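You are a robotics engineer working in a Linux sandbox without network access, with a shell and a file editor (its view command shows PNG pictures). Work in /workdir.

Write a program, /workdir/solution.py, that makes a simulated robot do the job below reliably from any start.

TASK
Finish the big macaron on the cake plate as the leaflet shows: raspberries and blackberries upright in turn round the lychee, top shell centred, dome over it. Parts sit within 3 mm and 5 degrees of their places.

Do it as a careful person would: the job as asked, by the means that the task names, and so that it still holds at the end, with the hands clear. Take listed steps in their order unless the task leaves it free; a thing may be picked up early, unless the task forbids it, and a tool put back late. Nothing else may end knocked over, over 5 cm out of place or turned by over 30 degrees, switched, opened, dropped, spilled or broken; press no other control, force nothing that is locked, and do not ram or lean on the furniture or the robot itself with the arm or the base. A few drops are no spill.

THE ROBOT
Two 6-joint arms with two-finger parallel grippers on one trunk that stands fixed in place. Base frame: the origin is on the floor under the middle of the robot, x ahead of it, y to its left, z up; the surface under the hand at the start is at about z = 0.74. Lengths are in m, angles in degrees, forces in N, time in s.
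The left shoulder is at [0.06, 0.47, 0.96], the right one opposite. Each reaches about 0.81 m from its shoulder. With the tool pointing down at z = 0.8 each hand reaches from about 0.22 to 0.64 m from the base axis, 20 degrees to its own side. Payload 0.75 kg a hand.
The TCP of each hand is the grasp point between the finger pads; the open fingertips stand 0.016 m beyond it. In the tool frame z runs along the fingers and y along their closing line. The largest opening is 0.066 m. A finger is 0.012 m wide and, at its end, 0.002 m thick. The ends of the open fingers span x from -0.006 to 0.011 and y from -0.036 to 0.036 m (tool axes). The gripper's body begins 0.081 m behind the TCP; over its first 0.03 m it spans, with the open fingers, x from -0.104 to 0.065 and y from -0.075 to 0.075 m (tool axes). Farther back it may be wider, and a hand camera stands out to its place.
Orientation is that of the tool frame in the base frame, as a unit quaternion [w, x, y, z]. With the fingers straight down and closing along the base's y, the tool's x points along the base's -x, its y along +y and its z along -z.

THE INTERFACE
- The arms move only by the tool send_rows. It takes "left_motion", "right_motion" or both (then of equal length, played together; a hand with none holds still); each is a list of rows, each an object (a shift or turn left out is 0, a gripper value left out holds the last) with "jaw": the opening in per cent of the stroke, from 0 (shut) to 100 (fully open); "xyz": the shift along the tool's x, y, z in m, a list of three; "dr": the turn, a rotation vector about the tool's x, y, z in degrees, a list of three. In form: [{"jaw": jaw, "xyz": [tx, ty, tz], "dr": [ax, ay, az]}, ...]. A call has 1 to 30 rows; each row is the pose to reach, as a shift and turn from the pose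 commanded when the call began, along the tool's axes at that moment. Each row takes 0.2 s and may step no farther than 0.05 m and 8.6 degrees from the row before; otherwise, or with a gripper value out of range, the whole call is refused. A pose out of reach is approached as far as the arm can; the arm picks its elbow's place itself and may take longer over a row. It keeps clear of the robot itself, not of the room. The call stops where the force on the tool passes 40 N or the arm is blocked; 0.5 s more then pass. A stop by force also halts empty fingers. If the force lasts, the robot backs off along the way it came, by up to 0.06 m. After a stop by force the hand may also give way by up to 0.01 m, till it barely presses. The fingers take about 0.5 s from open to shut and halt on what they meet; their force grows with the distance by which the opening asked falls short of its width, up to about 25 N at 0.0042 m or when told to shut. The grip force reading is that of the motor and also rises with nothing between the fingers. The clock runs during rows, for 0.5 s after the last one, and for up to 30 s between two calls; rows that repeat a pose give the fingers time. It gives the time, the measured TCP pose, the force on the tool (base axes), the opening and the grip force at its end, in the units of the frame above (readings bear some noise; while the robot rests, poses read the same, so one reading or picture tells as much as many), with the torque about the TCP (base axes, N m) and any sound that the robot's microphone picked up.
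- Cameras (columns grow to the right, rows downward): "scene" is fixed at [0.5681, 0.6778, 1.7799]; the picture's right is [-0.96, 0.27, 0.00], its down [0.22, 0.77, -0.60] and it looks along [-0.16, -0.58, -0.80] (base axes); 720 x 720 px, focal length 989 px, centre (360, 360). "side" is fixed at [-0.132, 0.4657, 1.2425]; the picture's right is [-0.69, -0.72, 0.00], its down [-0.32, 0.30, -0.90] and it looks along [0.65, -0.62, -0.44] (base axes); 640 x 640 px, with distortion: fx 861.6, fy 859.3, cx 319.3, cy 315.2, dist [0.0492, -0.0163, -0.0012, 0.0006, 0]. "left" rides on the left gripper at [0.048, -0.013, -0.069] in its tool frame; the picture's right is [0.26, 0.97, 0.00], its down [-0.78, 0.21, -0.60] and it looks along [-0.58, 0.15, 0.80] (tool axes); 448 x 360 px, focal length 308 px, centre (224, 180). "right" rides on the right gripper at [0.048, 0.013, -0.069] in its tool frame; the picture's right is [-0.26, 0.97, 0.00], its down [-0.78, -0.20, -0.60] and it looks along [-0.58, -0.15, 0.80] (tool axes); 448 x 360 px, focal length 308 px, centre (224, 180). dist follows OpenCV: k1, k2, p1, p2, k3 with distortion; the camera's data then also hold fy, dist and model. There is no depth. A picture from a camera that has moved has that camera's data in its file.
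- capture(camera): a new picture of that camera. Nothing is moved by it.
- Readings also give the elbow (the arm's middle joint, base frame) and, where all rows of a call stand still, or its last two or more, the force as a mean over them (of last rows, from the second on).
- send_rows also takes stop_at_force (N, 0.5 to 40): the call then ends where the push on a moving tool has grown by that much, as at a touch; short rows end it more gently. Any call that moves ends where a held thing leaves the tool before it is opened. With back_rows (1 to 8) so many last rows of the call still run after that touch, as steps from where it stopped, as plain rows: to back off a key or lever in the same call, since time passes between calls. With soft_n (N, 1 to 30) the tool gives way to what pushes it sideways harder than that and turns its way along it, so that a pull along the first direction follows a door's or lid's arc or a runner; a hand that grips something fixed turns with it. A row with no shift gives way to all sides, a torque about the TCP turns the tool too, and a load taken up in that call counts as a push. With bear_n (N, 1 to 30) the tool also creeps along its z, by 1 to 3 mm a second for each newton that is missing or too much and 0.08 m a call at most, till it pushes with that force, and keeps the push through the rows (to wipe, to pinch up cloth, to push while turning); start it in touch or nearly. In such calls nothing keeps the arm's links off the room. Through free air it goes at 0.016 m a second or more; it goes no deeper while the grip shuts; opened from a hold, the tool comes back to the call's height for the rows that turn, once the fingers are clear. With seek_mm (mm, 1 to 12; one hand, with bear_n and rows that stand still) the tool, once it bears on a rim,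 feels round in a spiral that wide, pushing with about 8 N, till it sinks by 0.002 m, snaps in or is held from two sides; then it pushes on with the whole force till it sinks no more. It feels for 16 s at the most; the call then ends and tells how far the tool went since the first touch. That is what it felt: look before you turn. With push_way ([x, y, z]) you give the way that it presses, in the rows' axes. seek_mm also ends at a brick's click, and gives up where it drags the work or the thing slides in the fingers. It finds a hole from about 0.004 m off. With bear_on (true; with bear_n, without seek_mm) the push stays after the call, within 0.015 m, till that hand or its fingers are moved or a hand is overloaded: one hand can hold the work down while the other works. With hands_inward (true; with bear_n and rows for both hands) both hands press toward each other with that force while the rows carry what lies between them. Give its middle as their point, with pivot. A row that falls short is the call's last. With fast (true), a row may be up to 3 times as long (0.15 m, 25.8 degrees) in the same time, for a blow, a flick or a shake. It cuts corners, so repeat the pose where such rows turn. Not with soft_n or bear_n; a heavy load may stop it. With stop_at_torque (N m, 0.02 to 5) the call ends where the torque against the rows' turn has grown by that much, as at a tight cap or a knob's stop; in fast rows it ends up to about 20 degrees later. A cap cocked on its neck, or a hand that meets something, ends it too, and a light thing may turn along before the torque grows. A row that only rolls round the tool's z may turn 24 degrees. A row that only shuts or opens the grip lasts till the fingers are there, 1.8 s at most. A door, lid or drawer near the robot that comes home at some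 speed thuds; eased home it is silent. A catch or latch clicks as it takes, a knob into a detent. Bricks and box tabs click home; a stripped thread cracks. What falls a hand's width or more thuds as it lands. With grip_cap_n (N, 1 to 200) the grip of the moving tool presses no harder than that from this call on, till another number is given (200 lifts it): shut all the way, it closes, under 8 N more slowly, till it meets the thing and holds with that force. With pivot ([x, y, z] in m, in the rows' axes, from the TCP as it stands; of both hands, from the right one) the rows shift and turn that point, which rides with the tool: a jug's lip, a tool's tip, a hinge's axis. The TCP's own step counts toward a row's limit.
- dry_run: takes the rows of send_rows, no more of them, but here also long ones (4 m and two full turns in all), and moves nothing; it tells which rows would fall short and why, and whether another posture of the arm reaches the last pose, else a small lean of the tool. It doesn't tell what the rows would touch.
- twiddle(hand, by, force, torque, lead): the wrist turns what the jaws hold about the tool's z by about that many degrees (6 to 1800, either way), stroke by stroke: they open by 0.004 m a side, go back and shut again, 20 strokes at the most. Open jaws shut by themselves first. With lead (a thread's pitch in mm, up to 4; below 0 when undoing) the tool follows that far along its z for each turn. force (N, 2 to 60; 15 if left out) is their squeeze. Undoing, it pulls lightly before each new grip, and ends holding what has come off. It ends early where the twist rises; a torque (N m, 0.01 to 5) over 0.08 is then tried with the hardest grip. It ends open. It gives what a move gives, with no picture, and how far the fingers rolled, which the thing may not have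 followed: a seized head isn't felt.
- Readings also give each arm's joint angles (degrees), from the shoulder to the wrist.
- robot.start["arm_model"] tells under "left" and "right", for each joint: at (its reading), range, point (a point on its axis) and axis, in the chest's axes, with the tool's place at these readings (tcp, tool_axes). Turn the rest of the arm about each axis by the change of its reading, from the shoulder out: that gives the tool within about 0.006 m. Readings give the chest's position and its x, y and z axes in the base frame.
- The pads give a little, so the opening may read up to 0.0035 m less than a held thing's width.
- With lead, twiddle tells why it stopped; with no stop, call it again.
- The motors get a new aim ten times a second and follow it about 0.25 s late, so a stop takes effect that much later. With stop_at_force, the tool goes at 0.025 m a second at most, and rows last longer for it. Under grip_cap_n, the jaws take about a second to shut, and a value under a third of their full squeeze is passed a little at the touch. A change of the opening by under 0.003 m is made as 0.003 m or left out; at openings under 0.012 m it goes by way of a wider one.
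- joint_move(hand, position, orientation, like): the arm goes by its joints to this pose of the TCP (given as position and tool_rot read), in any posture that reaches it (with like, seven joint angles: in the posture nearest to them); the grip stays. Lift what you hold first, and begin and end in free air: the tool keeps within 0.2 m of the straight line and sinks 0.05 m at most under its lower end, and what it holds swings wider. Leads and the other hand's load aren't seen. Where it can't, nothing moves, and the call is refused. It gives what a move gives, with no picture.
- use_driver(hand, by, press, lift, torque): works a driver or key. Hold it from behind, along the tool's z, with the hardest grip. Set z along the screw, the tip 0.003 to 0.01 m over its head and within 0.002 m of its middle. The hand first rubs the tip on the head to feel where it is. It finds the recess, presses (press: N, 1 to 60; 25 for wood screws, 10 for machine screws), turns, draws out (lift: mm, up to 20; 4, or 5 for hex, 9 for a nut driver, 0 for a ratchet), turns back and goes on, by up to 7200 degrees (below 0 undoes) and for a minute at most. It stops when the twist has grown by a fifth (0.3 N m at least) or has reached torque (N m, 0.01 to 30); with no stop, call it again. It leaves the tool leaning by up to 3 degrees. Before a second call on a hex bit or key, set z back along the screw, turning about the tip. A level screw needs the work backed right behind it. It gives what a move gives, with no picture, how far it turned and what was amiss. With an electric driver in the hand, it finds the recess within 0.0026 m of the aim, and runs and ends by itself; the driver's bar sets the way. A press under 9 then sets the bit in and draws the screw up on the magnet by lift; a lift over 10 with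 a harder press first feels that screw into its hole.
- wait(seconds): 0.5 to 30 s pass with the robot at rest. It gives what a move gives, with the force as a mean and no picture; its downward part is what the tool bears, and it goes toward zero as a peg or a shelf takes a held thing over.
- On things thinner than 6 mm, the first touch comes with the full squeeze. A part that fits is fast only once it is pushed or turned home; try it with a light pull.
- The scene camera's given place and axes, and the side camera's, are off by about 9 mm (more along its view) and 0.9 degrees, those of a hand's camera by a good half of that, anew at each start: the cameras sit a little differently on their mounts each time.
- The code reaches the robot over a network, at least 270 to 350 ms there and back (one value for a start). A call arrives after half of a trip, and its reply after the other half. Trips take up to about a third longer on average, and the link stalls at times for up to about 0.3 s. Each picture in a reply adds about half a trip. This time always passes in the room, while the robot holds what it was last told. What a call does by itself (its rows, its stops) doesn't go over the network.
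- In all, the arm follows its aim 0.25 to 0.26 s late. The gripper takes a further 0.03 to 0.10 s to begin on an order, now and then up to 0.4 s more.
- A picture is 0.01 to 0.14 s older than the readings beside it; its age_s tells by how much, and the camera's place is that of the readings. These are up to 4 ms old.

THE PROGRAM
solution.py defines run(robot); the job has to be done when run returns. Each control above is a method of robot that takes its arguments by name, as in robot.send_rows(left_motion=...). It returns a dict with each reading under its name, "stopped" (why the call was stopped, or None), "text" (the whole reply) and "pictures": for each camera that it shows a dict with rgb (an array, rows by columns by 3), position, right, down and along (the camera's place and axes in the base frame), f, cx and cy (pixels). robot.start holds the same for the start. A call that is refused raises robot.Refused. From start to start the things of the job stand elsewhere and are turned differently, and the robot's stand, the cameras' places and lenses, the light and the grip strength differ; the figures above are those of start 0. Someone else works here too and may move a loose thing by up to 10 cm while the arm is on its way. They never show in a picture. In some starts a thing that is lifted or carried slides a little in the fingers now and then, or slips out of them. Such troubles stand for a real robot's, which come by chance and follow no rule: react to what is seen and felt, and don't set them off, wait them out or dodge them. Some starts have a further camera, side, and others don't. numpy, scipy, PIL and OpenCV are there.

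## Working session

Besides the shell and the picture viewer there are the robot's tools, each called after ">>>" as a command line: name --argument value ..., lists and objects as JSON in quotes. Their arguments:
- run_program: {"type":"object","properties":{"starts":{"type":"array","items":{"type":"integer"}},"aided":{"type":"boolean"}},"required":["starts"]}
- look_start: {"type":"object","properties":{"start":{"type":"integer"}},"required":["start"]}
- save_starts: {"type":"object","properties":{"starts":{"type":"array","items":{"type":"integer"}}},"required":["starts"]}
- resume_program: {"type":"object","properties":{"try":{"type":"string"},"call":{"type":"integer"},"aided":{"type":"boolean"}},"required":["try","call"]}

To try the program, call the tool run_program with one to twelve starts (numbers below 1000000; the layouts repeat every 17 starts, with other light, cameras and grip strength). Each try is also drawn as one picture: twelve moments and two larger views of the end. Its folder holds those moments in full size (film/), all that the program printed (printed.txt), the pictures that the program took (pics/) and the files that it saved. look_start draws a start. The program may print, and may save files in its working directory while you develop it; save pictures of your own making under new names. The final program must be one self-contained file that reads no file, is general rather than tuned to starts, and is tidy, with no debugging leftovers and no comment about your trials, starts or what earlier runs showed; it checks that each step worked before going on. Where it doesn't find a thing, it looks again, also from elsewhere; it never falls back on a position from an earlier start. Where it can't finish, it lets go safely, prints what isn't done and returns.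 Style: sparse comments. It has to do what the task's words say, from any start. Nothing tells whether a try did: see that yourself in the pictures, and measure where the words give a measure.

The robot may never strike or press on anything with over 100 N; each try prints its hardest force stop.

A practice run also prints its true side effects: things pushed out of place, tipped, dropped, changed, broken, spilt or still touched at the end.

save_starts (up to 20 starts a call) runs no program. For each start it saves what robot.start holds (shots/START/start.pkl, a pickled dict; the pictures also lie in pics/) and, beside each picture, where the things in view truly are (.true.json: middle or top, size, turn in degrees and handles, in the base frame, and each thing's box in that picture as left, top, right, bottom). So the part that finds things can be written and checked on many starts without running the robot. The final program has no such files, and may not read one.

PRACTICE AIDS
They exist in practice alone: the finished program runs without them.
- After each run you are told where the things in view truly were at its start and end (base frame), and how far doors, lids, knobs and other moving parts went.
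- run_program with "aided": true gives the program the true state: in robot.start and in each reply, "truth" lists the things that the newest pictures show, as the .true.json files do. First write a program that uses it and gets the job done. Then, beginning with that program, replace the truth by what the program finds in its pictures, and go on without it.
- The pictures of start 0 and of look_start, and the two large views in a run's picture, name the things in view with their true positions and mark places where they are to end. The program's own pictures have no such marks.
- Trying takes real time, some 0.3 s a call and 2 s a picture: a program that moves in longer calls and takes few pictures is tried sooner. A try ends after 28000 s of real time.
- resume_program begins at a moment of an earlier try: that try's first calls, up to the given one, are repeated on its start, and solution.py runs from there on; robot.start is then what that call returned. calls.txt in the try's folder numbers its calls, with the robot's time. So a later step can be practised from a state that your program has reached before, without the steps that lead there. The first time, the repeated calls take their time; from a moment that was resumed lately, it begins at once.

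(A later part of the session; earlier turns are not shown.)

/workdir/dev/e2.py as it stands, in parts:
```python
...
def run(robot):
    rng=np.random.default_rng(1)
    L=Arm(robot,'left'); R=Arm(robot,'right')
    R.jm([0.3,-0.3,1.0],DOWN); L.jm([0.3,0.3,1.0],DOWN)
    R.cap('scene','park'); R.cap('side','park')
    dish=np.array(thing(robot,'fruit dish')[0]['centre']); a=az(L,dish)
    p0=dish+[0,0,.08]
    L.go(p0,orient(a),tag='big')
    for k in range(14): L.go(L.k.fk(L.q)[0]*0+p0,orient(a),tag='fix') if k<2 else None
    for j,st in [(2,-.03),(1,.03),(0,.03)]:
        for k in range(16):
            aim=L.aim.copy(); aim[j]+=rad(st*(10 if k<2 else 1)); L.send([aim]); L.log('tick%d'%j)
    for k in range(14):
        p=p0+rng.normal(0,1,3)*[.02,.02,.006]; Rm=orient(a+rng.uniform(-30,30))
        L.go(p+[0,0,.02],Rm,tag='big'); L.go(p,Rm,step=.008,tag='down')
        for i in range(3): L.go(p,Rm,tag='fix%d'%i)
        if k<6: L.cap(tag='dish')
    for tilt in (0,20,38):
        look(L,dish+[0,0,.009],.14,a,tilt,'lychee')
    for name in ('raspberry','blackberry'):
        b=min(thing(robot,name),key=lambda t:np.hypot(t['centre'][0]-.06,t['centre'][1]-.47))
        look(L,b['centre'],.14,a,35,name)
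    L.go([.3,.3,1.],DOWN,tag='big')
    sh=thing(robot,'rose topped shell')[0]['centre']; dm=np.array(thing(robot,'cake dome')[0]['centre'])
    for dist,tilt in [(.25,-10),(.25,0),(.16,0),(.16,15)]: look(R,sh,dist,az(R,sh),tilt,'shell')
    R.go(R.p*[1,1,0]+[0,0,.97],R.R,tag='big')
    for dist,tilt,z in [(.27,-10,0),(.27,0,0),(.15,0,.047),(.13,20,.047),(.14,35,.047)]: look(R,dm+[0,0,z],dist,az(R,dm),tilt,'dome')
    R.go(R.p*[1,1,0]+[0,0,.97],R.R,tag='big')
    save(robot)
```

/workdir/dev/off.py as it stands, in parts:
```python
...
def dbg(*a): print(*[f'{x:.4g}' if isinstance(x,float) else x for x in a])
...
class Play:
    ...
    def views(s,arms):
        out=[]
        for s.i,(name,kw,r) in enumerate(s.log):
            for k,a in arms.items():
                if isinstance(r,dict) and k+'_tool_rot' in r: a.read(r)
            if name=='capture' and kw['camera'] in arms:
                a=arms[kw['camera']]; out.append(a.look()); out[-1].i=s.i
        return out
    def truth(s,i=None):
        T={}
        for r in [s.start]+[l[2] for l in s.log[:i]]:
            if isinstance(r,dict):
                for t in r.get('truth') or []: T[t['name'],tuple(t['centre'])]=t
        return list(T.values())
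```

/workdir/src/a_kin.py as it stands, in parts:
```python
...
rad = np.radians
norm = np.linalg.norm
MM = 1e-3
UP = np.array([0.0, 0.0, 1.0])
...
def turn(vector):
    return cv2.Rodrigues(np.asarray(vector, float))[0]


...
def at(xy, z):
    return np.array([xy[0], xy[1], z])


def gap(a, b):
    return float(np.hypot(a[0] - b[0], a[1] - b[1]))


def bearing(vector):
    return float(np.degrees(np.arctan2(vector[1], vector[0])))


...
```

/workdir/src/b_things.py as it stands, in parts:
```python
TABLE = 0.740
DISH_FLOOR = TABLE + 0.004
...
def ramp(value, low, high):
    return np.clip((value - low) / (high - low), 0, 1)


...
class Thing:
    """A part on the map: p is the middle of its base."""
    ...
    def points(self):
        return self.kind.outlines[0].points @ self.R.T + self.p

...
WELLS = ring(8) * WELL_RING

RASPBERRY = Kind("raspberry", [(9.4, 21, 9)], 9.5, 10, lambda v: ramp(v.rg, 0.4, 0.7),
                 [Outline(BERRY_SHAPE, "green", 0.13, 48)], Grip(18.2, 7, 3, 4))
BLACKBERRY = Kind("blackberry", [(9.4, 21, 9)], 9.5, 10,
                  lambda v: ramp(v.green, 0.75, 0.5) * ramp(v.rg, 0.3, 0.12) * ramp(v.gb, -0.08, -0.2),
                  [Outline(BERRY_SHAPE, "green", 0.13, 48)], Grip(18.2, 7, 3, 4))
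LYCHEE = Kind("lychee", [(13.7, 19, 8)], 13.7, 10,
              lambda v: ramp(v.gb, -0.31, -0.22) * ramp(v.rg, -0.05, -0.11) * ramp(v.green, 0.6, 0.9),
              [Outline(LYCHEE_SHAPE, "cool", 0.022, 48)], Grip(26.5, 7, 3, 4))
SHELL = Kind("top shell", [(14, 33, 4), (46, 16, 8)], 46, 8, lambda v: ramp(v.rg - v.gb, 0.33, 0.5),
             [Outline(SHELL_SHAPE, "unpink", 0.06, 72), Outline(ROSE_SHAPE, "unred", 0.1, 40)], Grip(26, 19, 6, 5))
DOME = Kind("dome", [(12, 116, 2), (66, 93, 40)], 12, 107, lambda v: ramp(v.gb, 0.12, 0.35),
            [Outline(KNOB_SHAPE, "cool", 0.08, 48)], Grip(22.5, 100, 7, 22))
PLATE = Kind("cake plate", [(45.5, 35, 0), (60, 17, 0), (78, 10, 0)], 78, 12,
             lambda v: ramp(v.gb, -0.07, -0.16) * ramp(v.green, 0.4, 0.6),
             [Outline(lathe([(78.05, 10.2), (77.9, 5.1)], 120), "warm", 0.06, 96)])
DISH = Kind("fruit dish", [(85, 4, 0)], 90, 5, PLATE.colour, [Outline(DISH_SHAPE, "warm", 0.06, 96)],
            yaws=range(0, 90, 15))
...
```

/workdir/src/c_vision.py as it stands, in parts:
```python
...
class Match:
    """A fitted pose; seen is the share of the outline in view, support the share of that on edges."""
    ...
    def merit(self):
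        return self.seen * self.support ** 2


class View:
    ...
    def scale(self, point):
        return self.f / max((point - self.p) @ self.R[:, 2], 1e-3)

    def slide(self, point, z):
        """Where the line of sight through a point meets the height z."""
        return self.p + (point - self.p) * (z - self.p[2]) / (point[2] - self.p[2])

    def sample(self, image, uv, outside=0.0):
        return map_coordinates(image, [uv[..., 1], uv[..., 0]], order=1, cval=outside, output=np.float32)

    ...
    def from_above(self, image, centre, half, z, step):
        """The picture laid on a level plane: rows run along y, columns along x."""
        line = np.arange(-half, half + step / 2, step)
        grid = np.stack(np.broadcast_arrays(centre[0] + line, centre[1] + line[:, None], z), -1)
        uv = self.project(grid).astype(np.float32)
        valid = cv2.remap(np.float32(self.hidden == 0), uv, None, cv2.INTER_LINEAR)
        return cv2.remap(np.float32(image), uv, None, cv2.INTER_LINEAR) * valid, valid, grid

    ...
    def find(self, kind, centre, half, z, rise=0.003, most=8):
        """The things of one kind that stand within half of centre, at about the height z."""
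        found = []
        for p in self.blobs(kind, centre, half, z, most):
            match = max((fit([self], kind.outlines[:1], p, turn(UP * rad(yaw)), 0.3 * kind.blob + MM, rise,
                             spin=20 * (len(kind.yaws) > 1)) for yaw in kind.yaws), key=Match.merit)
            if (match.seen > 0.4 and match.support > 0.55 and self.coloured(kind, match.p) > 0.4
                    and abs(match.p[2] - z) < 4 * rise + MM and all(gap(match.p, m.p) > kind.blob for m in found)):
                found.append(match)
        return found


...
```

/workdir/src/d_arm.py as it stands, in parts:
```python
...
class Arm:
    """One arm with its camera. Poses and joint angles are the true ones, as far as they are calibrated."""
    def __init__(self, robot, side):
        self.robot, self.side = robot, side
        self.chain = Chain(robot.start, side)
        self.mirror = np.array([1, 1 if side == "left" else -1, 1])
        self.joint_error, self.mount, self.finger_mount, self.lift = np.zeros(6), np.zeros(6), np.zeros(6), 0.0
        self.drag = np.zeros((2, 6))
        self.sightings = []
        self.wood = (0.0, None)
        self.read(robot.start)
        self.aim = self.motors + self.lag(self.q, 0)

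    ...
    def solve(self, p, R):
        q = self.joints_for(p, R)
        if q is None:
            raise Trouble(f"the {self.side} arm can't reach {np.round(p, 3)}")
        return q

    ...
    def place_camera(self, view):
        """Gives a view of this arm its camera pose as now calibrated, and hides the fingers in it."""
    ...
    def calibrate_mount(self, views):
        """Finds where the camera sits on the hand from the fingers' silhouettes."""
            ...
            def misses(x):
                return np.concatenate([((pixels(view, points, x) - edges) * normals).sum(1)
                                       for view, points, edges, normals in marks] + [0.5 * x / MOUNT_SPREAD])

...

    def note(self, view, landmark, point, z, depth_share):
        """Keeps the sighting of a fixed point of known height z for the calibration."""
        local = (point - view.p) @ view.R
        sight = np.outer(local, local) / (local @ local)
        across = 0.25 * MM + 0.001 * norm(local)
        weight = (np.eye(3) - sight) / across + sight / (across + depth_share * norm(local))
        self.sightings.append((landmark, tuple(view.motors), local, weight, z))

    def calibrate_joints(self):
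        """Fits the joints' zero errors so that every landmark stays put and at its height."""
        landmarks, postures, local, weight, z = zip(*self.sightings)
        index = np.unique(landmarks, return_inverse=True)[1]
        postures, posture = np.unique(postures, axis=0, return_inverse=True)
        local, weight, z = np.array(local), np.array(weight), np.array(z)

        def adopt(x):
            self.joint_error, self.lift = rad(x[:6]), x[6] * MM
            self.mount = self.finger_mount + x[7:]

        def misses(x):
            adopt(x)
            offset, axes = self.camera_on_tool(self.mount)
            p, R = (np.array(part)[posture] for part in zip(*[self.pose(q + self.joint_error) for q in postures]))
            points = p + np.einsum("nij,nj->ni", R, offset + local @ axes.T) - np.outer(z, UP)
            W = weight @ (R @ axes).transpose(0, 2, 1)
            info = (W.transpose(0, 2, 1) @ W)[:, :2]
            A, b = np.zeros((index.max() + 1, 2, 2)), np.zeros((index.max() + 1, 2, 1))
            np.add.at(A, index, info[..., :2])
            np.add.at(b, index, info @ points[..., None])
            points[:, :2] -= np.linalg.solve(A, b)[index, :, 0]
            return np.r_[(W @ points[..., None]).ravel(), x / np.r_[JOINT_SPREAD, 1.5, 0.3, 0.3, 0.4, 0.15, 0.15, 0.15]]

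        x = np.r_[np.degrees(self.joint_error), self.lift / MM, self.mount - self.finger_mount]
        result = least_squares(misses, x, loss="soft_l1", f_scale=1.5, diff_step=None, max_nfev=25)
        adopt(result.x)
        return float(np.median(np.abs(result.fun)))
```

View /tmp/a.png

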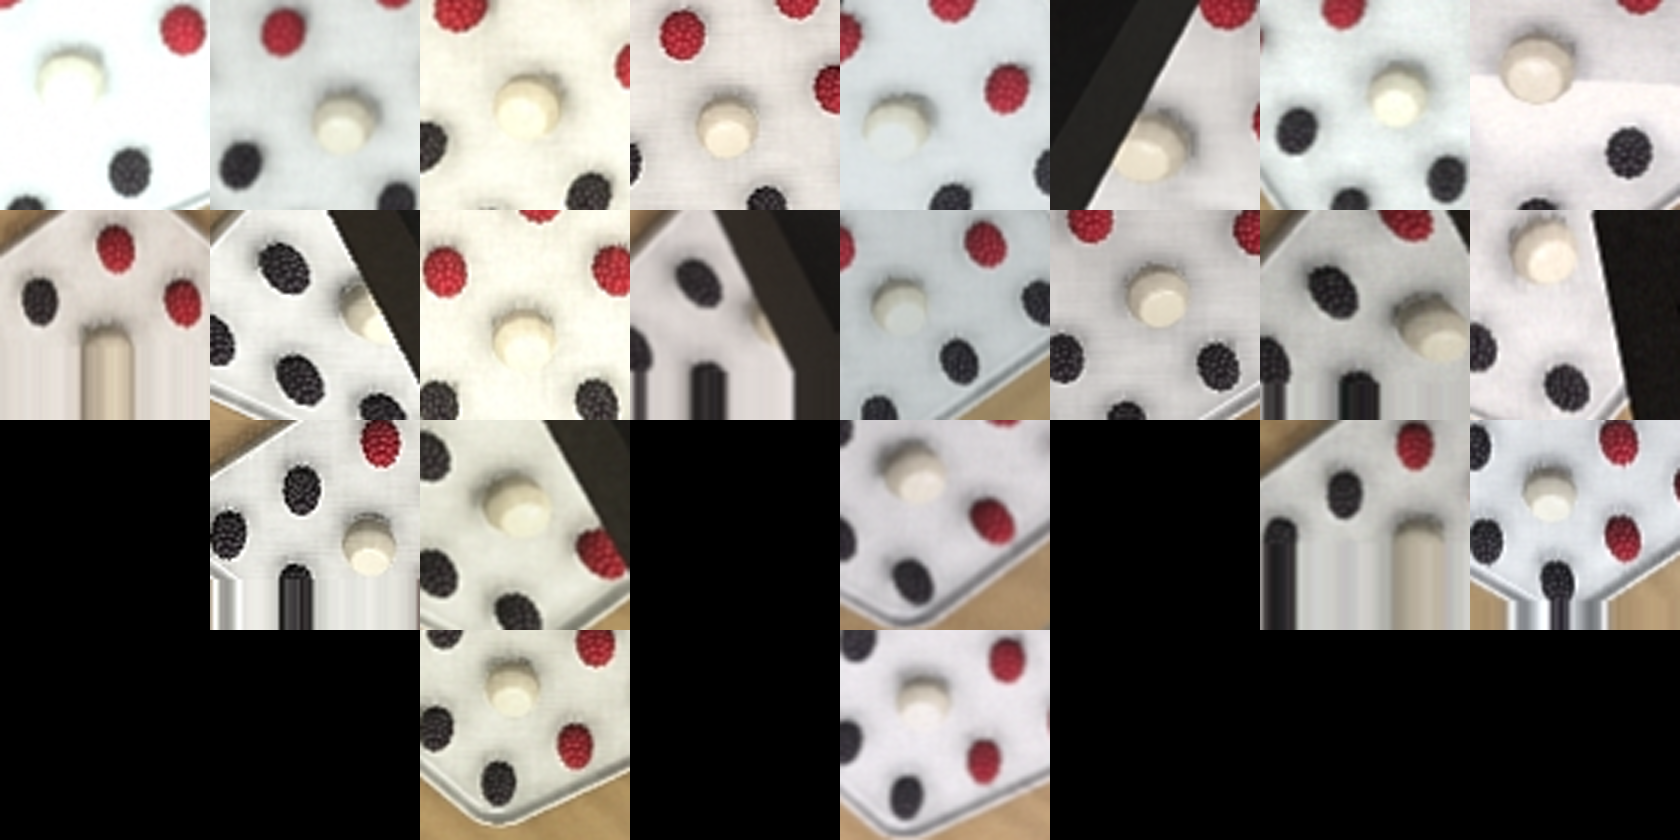

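```bash
cd /workdir; python3 - <<'E'
p='/workdir/src/c_vision.py'; s=open(p).read()
s=s.replace('''0.3 * kind.blob + MM, rise,
                             spin=20 * (len(kind.yaws) > 1)) for yaw in kind.yaws), key=Match.merit)''','''0.3 * kind.blob + MM, rise,
                             lean=1.5 * (kind.blob > 0.04), spin=20 * (len(kind.yaws) > 1))
                         for yaw in kind.yaws), key=Match.merit)''')
s=s.replace('''    def sample(self, image''','''    def middle(self):
        return self.slide(self.p + self.R[:, 2], TABLE)

    def sample(self, image''')
open(p,'w').write(s)

p='/workdir/src/d_arm.py'; s=open(p).read()
s=s.replace('''    def note(self, view, landmark, point, z, depth_share):
        """Keeps the sighting of a fixed point of known height z for the calibration."""
        local = (point - view.p) @ view.R
''','''    def note(self, view, kind, point, z, depth_share):
        """Keeps the sighting of a fixed point of known height z for the calibration."""
        local, spot = (point - view.p) @ view.R, view.slide(point, z)
        known = [k for k, (other, place) in enumerate(self.landmarks) if other is kind and gap(place, spot) < 0.02]
        if not known:
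            self.landmarks.append((kind, spot))
        landmark = known[0] if known else len(self.landmarks) - 1
''')
s=s.replace('''        self.sightings = []
''','''        self.sightings, self.landmarks = [], []
''')
s=s.replace('''        landmarks, postures, local, weight, z = zip(*self.sightings)
        index = np.unique(landmarks, return_inverse=True)[1]
        postures, posture = np.unique(postures, axis=0, return_inverse=True)
        local, weight, z = np.array(local), np.array(weight), np.array(z)
''','''        index, postures, local, weight, z = map(np.array, zip(*self.sightings))
        postures, posture = np.unique(postures, axis=0, return_inverse=True)
''')
s=s.replace('''            points[:, :2] -= np.linalg.solve(A, b)[index, :, 0]
''','''            places = np.linalg.solve(A, b)[..., 0]
            self.landmarks = [(kind, place) for (kind, _), place in zip(self.landmarks, places)]
            points[:, :2] -= places[index]
''')
s=s.replace('''        adopt(result.x)
        return float(np.median(np.abs(result.fun)))''','''        return float(np.median(np.abs(misses(result.x))))''')
s=s.replace("loss=\"soft_l1\", f_scale=1.5, diff_step=None, max_nfev=25","loss=\"soft_l1\", f_scale=1.5, max_nfev=25")
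open(p,'w').write(s)
E
cat > src/e_table.py <<'E'
# Seats on the plate: eight wells, then the lychee's well, the top shell's place and the dome's.
SEATS = np.vstack([WELLS + UP * 0.030, np.outer([0.030, 0.051, 0.010], UP)])
CENTRE, TOP, COVER = 8, 9, 10
STOCK = {SHELL: 1, DOME: 1, RASPBERRY: 4, BLACKBERRY: 4, LYCHEE: 1}
FIELD, FIELD_HALF, FIELD_STEP = np.array([0.5, -0.05]), 0.5, 0.004
LEAFLET_WIDTH, LEAFLET_TOP, LEAFLET_SLOPE = 0.42, 1.005, 0.506


def level(R):
    return turn(UP * rad(bearing(R[:, 0])))


class Table:
    """The map of what stands on the table."""

    def __init__(self):
        self.plate = self.dish = self.leaflet = self.wood = None
        self.loose, self.seated = [], {}

    def things(self):
        return self.loose + list(self.seated.values()) + [thing for thing in (self.plate,) if thing]

    def seat(self, k):
        return self.plate.p + self.plate.R @ SEATS[k]

    def move_plate(self, p, R):
        for thing in self.seated.values():
            thing.p = p + R @ self.plate.R.T @ (thing.p - self.plate.p)
        self.plate.p, self.plate.R = p, R

    def in_dish(self, p, margin=0.0):
        return self.dish is not None and np.abs((p - self.dish.p) @ self.dish.R)[:2].max() < 0.08 - margin

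    def floor(self, kind, p):
        return DISH_FLOOR if self.in_dish(p) else TABLE

    def before_leaflet(self, points):
        """Distance from the points to the leaflet, negative behind its face."""
        if self.leaflet is None:
            return np.ones(len(points))
        ahead, aside, height = ((points - self.leaflet.p) @ self.leaflet.R).T
        return np.max([(LEAFLET_SLOPE * height - ahead) / np.hypot(1, LEAFLET_SLOPE),
                       np.abs(aside) - LEAFLET_WIDTH / 2, points[:, 2] - LEAFLET_TOP], axis=0)

    def room(self, points, skip=(), gripped=None):
        """The least distance from the points to anything, beyond the margin which that thing needs."""
        x, y, z = points.T
        room = min(z.min() - TABLE - 0.003, self.before_leaflet(points).min() - 0.008,
                   np.maximum(x - 0.168, z - 0.87).min() - 0.012, np.maximum(y + 0.51, z - 0.83).min())
        for thing in self.things():
            if thing in skip:
                continue
            kind = thing.kind
            low = points[z < thing.p[2] + kind.height + 0.03] - thing.p
            r, height = norm(low[:, :2], axis=1), low[:, 2]
            if not len(r) or r.min() > kind.radius + 0.04:
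                continue
            close = thing is gripped or thing is self.plate or thing in self.seated.values()
            margin = 0.0 if close else 0.003 + 0.1 * kind.radius
            for radius, top, rounding in kind.solids[int(thing is gripped):]:
                out, over = r - radius + rounding, height - top + rounding
                distance = np.hypot(np.maximum(out, 0), np.maximum(over, 0)) + np.minimum(np.maximum(out, over), 0)
                room = min(room, distance.min() - rounding - margin)
        return room

    def bare(self, p, radius):
        """Whether the table top was seen to be empty all round p."""
        column, row = np.int32((p[:2] - FIELD + FIELD_HALF) / FIELD_STEP)
        n = int(radius / FIELD_STEP)
        return n <= min(row, column) and self.wood[row - n:row + n + 1, column - n:column + n + 1].mean() > 0.85

    def read_ground(self, views):
        """Maps the bare table top and the leaflet's foot, a straight border with paper behind it."""
        layers = np.zeros((3, 1, 1))
        for view in views:
            wood = ramp(view.rg + view.gb, -0.22, -0.12) * ramp(np.abs(view.rg), 0.16, 0.1) * ramp(view.green, 0.3, 0.5)
            (wood, valid, _), (paper, _, _) = (view.from_above(image, FIELD, FIELD_HALF, TABLE, FIELD_STEP)
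                                               for image in (wood, PLATE.colour(view)))
            layers = layers + [wood, paper, valid]
        self.wood, paper = np.float32(layers[:2] / np.maximum(layers[2], 0.5))
        rows, columns = np.indices(paper.shape) * FIELD_STEP - FIELD_HALF
        for thing in (self.dish, self.plate):
            if thing:
                paper[np.hypot(columns + FIELD[0] - thing.p[0], rows + FIELD[1] - thing.p[1]) < 1.25 * thing.kind.blob] = 0
        best, middle = 0.08, (len(paper) - 1) / 2
        for angle in range(-30, 31):
            M = cv2.getRotationMatrix2D((middle, middle), angle, 1)
            wood, pale = (cv2.warpAffine(layer, M, layer.shape) for layer in (self.wood, paper))
            border = np.roll(wood, 2, 1) * np.roll(pale, -2, 1) - np.roll(wood, -2, 1) - 0.5 * np.roll(wood, -8, 1)
            score = cv2.blur(border, (3, int(LEAFLET_WIDTH / FIELD_STEP)), borderType=cv2.BORDER_CONSTANT) * LEAFLET_WIDTH
            if score.max() > best:
                best, R = score.max(), turn(UP * rad(angle))
                row, column = np.unravel_index(score.argmax(), score.shape)
                self.leaflet = Thing(None, at(FIELD, TABLE) + R @ [column - middle, row - middle, 0] * FIELD_STEP, R)
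        dbg('leaflet', best, self.leaflet and (self.leaflet.p, bearing(self.leaflet.R[:, 0])))

    def candidates(self, views, kind):
        """Sightings of one kind over all views, the most trustworthy first."""
        z = TABLE + 0.002 * (kind.grip is not None)
        found = [(match.merit() * view.scale(match.p) ** 0.3, view, match) for view in views
                 for match in view.find(kind, view.middle(), 0.45, z, 0.005, 14 if kind.radius < 0.02 else 4)]
        things = []
        for _, view, match in sorted(found, key=lambda entry: -entry[0]):
            p = match.p
            if kind is not SHELL:
                z = self.floor(kind, p) if kind.grip else TABLE
                p = at(view.slide(p + UP * kind.middle, z + kind.middle), z)
            if self.before_leaflet(p[None])[0] > -0.01 and 0.17 < p[0] and -0.56 < p[1] < 0.4:
                things.append(Thing(kind, p, level(match.R)))
        return things

    def read(self, views):
        """Draws the map anew from pictures; what is seated rides on the plate."""
        for again in (False, True):
            plate = next(iter(self.candidates(views, PLATE)), None)
            if plate and self.plate:
                self.move_plate(plate.p, self.plate.R)
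            self.plate = self.plate or plate
            dishes = [dish for dish in self.candidates(views, DISH) if not plate or gap(dish.p, plate.p) > 0.12]
            self.dish = next(iter(dishes), self.dish)
            if not again:
                self.read_ground(views)
        self.loose = []
        for kind, count in STOCK.items():
            count -= sum(thing.kind is kind for thing in self.seated.values())
            for thing in self.candidates(views, kind):
                if count > 0 and all(gap(thing.p, other.p) > other.kind.solids[-1, 0] + 0.012 for other in self.things()):
                    self.loose.append(thing)
                    count -= 1
E
cat > /tmp/t.py <<'E'
exec(open('/workdir/dev/off.py').read())
names={RASPBERRY:'raspberry',BLACKBERRY:'blackberry',LYCHEE:'peeled lychee',SHELL:'rose topped shell',DOME:'cake dome',PLATE:'cake plate',DISH:'fruit dish'}
ims=[]
for s in (1,2,3,6,8,12,13,16):
    rb=Play(f'008_start{s}'); A={k:Arm(rb,k) for k in('left','right')}; V=rb.views(A); T=rb.truth(); t0=time.time()
    for a in A.values():
        vs=[v for v in V if v.arm is a]; ok=a.calibrate_mount(vs[-2:]); [a.place_camera(v) for v in vs]
        for v in vs:
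            for k in (RASPBERRY,BLACKBERRY):
                for m in v.find(k,v.middle(),.4,DISH_FLOOR,.01):
                    if m.merit()>.9: a.note(v,k,m.p+UP*.01,DISH_FLOOR+.01,.04)
        if a.sightings: print(' cal',len(a.sightings),len(a.landmarks),a.calibrate_joints(),np.degrees(a.joint_error))
        [a.place_camera(v) for v in vs]
    tb=Table(); tb.read(V)
    print(s,'%.1fs'%(time.time()-t0),' '.join('%s %.0f'%(t.kind.name[:4],1e3*min(gap(t.p,u['centre']) for u in T if u['name']==names[t.kind])) for t in tb.things()+[tb.dish]),[(np.array(t['centre'])-.0965*turn(UP*rad(t['yaw']+90))[:,0],t['yaw']+90) for t in T if t['name']=='leaflet'])
    im=cv2.cvtColor(np.uint8(tb.wood*255),cv2.COLOR_GRAY2BGR)
    if tb.leaflet:
        e=[tuple(np.int32(((tb.leaflet.p+tb.leaflet.R[:,1]*u)[:2]-FIELD+.5)/.004).tolist()) for u in(-.21,.21)]; cv2.line(im,*e,(0,0,255),1)
    ims.append(cv2.resize(im,None,fx=1.6,fy=1.6))
cv2.imwrite('/tmp/a.png',np.vstack([np.hstack(ims[:4]),np.hstack(ims[4:])]))
E
python3 /tmp/t.py
```

```text
 cal 12 8 0.11413393277882349 [-0.     -0.3242 -0.6459 -2.4438 -0.5407  0.6571]
 cal 5 5 0.09191054900573596 [-0.     -0.1447 -0.1306  0.3873 -0.0984 -0.3176]
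leaflet 0.15943648 (array([ 0.708, -0.162,  0.74 ]), 0.0)
1 5.5s top  16 dome 12 rasp 11 rasp 10 rasp 11 rasp 11 blac 12 blac 13 blac 13 blac 14 cake 15 frui 12 []
 cal 10 8 0.05925995938409512 [-0.     -0.5626 -0.2378 -0.4785  0.1051 -0.7328]
 cal 8 6 0.06634263805100903 [ 0.     -0.2346  0.254   0.8438  0.5681  1.3186]
leaflet 0.22984007 (array([ 0.952 , -0.5022,  0.74  ]), 1.0)
2 5.4s top  8 dome 22 rasp 18 rasp 19 rasp 22 rasp 20 blac 20 blac 24 blac 23 blac 25 lych 22 cake 14 frui 22 []
 cal 15 8 0.09475003619512164 [ 0.     -0.2173 -0.0489  1.9892  0.3375  1.0286]
 cal 12 9 0.05212956214241142 [-0.      0.0865 -0.5416 -2.5136 -1.0223 -0.9389]
leaflet 0.35673746 (array([ 0.5584, -0.185 ,  0.74  ]), 1.0)
3 5.7s top  11 dome 9 rasp 8 rasp 9 rasp 9 rasp 10 blac 10 blac 9 blac 10 blac 11 lych 10 cake 12 frui 13 [(array([ 0.5505, -0.1777,  0.873 ]), 1.0)]
 cal 10 8 0.03609237738256004 [-0.     -0.1     0.2196  0.4777  0.4505  1.6891]
 cal 2 2 0.01923304665646825 [ 0.     -0.1166 -0.1042  0.1204 -0.0756 -0.1027]
leaflet 0.1291475 (array([ 0.7348, -0.0534,  0.74  ]), 8.0)
6 5.5s top  19 dome 25 rasp 3 rasp 4 rasp 5 rasp 4 blac 6 blac 5 blac 7 blac 7 lych 6 cake 33 frui 6 []
 cal 13 13 0.0583248977455182 [-0.     -0.1274 -0.1044 -1.2284 -0.0131  0.8967]
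 cal 15 8 0.10279571720276151 [-0.      0.0312 -1.0651  1.6745 -1.922   0.3922]
leaflet 0.34819523 (array([ 0.6704, -0.1942,  0.74  ]), -4.0)
8 5.2s top  10 dome 15 rasp 17 rasp 14 rasp 16 rasp 16 blac 15 blac 16 blac 21 blac 32 lych 17 cake 13 frui 17 [(array([ 0.6529, -0.2006,  0.873 ]), -5.0)]
 cal 13 13 0.03229480758356192 [ 0.     -0.1737 -0.133  -1.0746  0.0276  0.8272]
 cal 3 3 0.022341113204304236 [-0.     -0.2396 -0.2129 -0.1118 -0.1504  0.0926]
leaflet 0.21246539 (array([ 0.9361, -0.5025,  0.74  ]), -7.0)
12 6.0s top  22 dome 7 rasp 20 rasp 25 rasp 31 rasp 8 blac 22 blac 28 blac 16 blac 18 lych 13 cake 10 frui 13 []
 cal 9 9 0.06169618983940004 [-0.     -0.5685 -0.4747  0.1597 -0.2312 -0.1309]
 cal 5 3 0.12160240002004598 [ 0.     -0.3569  0.0085 -0.3375  0.2549  0.2237]
leaflet 0.08 None
13 5.5s top  11 dome 18 rasp 20 rasp 15 rasp 26 rasp 21 blac 27 blac 10 blac 25 blac 18 lych 16 cake 19 frui 17 []
 cal 12 10 0.06327588144428882 [ 0.      0.0606 -0.548  -3.2301 -1.3549 -1.7477]
 cal 7 7 0.04277717763835756 [ 0.     -0.452  -0.3947 -0.0663 -0.2581  0.0622]
leaflet 0.34493327 (array([ 0.66  , -0.0679,  0.74  ]), 8.0)
16 5.8s top  7 dome 6 rasp 4 rasp 4 rasp 4 rasp 4 blac 5 blac 4 blac 4 blac 5 lych 4 cake 6 frui 11 [(array([ 0.6564, -0.0624,  0.873 ]), 8.0)]
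```

View /tmp/a.png

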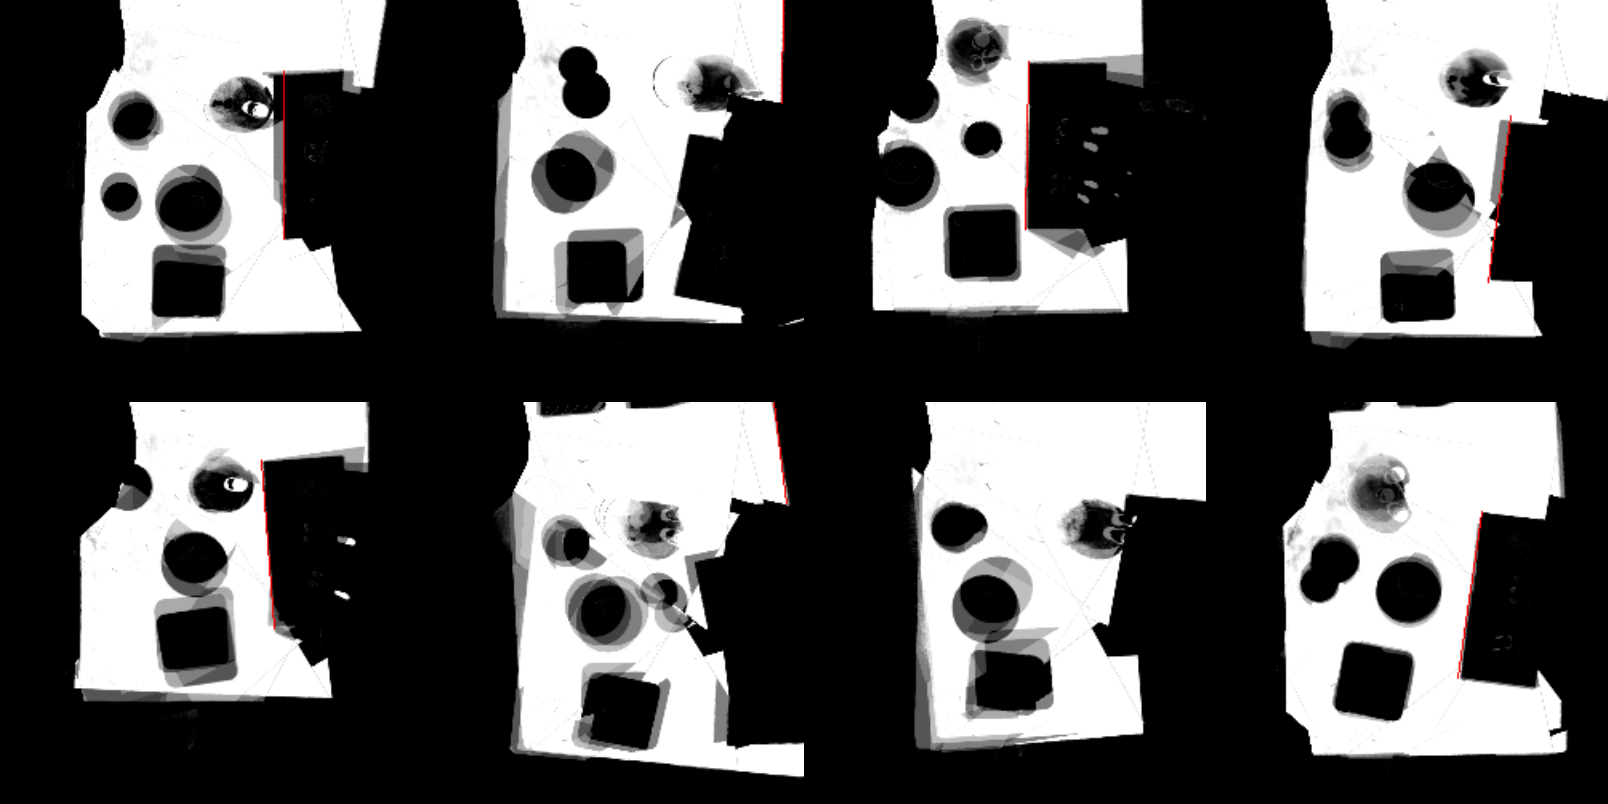

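```bash
cd /workdir; cat runs/006_start0/printed.txt | cut -c1-150 | head -42; grep TEST runs/006_start4/printed.txt | cut -c1-120
```

```text
mount True [-2.6638  0.3783  4.3078  0.2937  0.1251 -0.3638]
4 cal 0.03547721649797903 [-0.     -0.0957 -0.0644 -0.2832 -0.0172 -0.2173] 5.002282064192545e-05 [-0.0003  0.     -0.0035 -0.0016  0.002   0.0022]
3 cal 0.10397974772114046 [-0.      0.0224 -0.2054 -0.7854 -0.2444 -0.9356] 3.5794408919792757e-06 [ 0.013   0.0272  0.0116 -0.0029  0.0267  0.015 ]
3 cal 0.11496263984129353 [-0.     -0.0224 -0.0885 -1.1631 -0.1193 -1.8384] 2.2090517532020182e-05 [0.0445 0.0752 0.0024 0.0172 0.0435 0.0158]
5 cal 0.1614907681532364 [-0.      0.0312  0.1915 -2.603  -0.2606  0.0315] 4.974115238455357e-05 [ 0.0306  0.1049 -0.083  -0.0472  0.0616  0.017 ]
4 cal 0.15051256132133176 [ 0.      0.0239  0.1899 -2.6046 -0.2915  0.2675] 5.8553840365461504e-05 [ 0.0482  0.126  -0.0894 -0.0496  0.076   0.0198]
TEST raspberry 0 0.0065 4 0 dz 0.2864441315433286 bring True 2 [ 0.2693 -0.114  -0.2074]
 at grasp [-0.0055  0.3405 -0.    ] 1.0 0.8958333333333334
 width 0.0182 3.0
 closed [ 0.2617  0.4135 -0.    ] 0.8333333333333334 0.8 0
 lifted 0.0182 [-0.0585 -0.0157 -0.    ] 0.8541666666666666 0.8048780487804879 0 [0.783, 0.804] 0.7826609139063173
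 down True 2 [-0.5272 -0.1803  0.3474]
 open 0.0262
 after [ 0.4897 -0.7562  0.    ] 0.9791666666666666 0 [-0.001 -0.001  0.   ]
TEST blackberry 0 0.009 4 0 dz -0.8421040283029813 bring True 7 [-0.3602 -0.421   0.6861]
 at grasp [-0.1518  0.1557 -0.    ] 1.0 0.6875
 width 0.0182 2.8
 closed [-0.1609 -0.1514 -0.    ] 0.8958333333333334 0.6976744186046512 0
 lifted 0.0182 [-0.0353  0.0357 -0.    ] 0.8958333333333334 0.7441860465116279 0 [0.784, 0.806] 0.7842334346800567
 down True 6 [0.2779 0.0986 0.4959]
 open 0.0262
 after [ 0.0546 -0.3861 -0.    ] 0.8333333333333334 0 [0. 0. 0.]
TEST blackberry 0 0.004 4 0.003 dz -0.03774540691903194 bring True 2 [ 0.0406 -0.4175 -0.2844]
 at grasp [ 0.6201 -0.6185 -0.    ] 1.0 0.875
 width 0.0185 2.4
 closed [ 0.4099 -0.1707 -0.    ] 0.7708333333333334 0.8648648648648649 0
 lifted 0.0185 [-0.0492  0.0497 -0.    ] 0.7708333333333334 0.972972972972973 0 [0.783, 0.805] 0.7838587437441421
 down True 3 [-0.5846 -0.1347  3.1282]
 open 0.0262
 after [-0.5788  0.1487 -0.    ] 0.8541666666666666 0 [-0.001  0.     0.   ]
TEST blackberry 15 0.0065 4 0 dz -0.8944607096973423 bring True 3 [0.2255 0.1254 0.6525]
 at grasp [ 0.051   0.0401 -0.    ] 1.0 0.8125
 width 0.0175 4.9
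 closed [ 0.0013 -0.0503 -0.    ] 0.75 0.6944444444444444 0
 lifted 0.0175 [ 0.135   0.0225 -0.    ] 0.7916666666666666 0.7894736842105263 0 [0.784, 0.805] 0.7835300493695396
 down True 1 [ 0.1492 -0.0776  0.0417]
 open 0.0255
 after [ 0.5194 -0.002  -0.    ] 0.9375 0 [0. 0. 0.]
TEST blackberry 25 0.0065 4 0 dz -0.34625111219288573 bring True 2 [ 0.1388 -0.0375  0.0558]
 at grasp [-0.3296  0.1005 -0.    ] 1.0 0.875
 width 0.0178 5.5
 closed [-0.1343 -0.0813 -0.    ] 0.7708333333333334 0.7297297297297297 0
TEST raspberry 0 0.0065 4 0 dz 1.2899858639602302 bring True 7 [ 0.231  -0.4654  0.3458]
TEST blackberry 0 0.009 4 0 dz 0.1257179152824861 bring True 3 [ 0.2383 -0.5116  0.515 ]
TEST raspberry 0 0.004 4 0.003 dz 1.8005744268220214 bring True 7 [ 0.1857 -0.9817  0.5194]
TEST blackberry 15 0.0065 4 0 dz 0.6678789934149165 bring True 3 [-0.5395  0.154  -0.6184]
    n=len(robot.log); ok=arm.bring(grip,p+UP*h,R); print('TEST',kind.name,tilt,low,force,drop,'dz',(m.p[2]-DISH_FLOOR)*1
```

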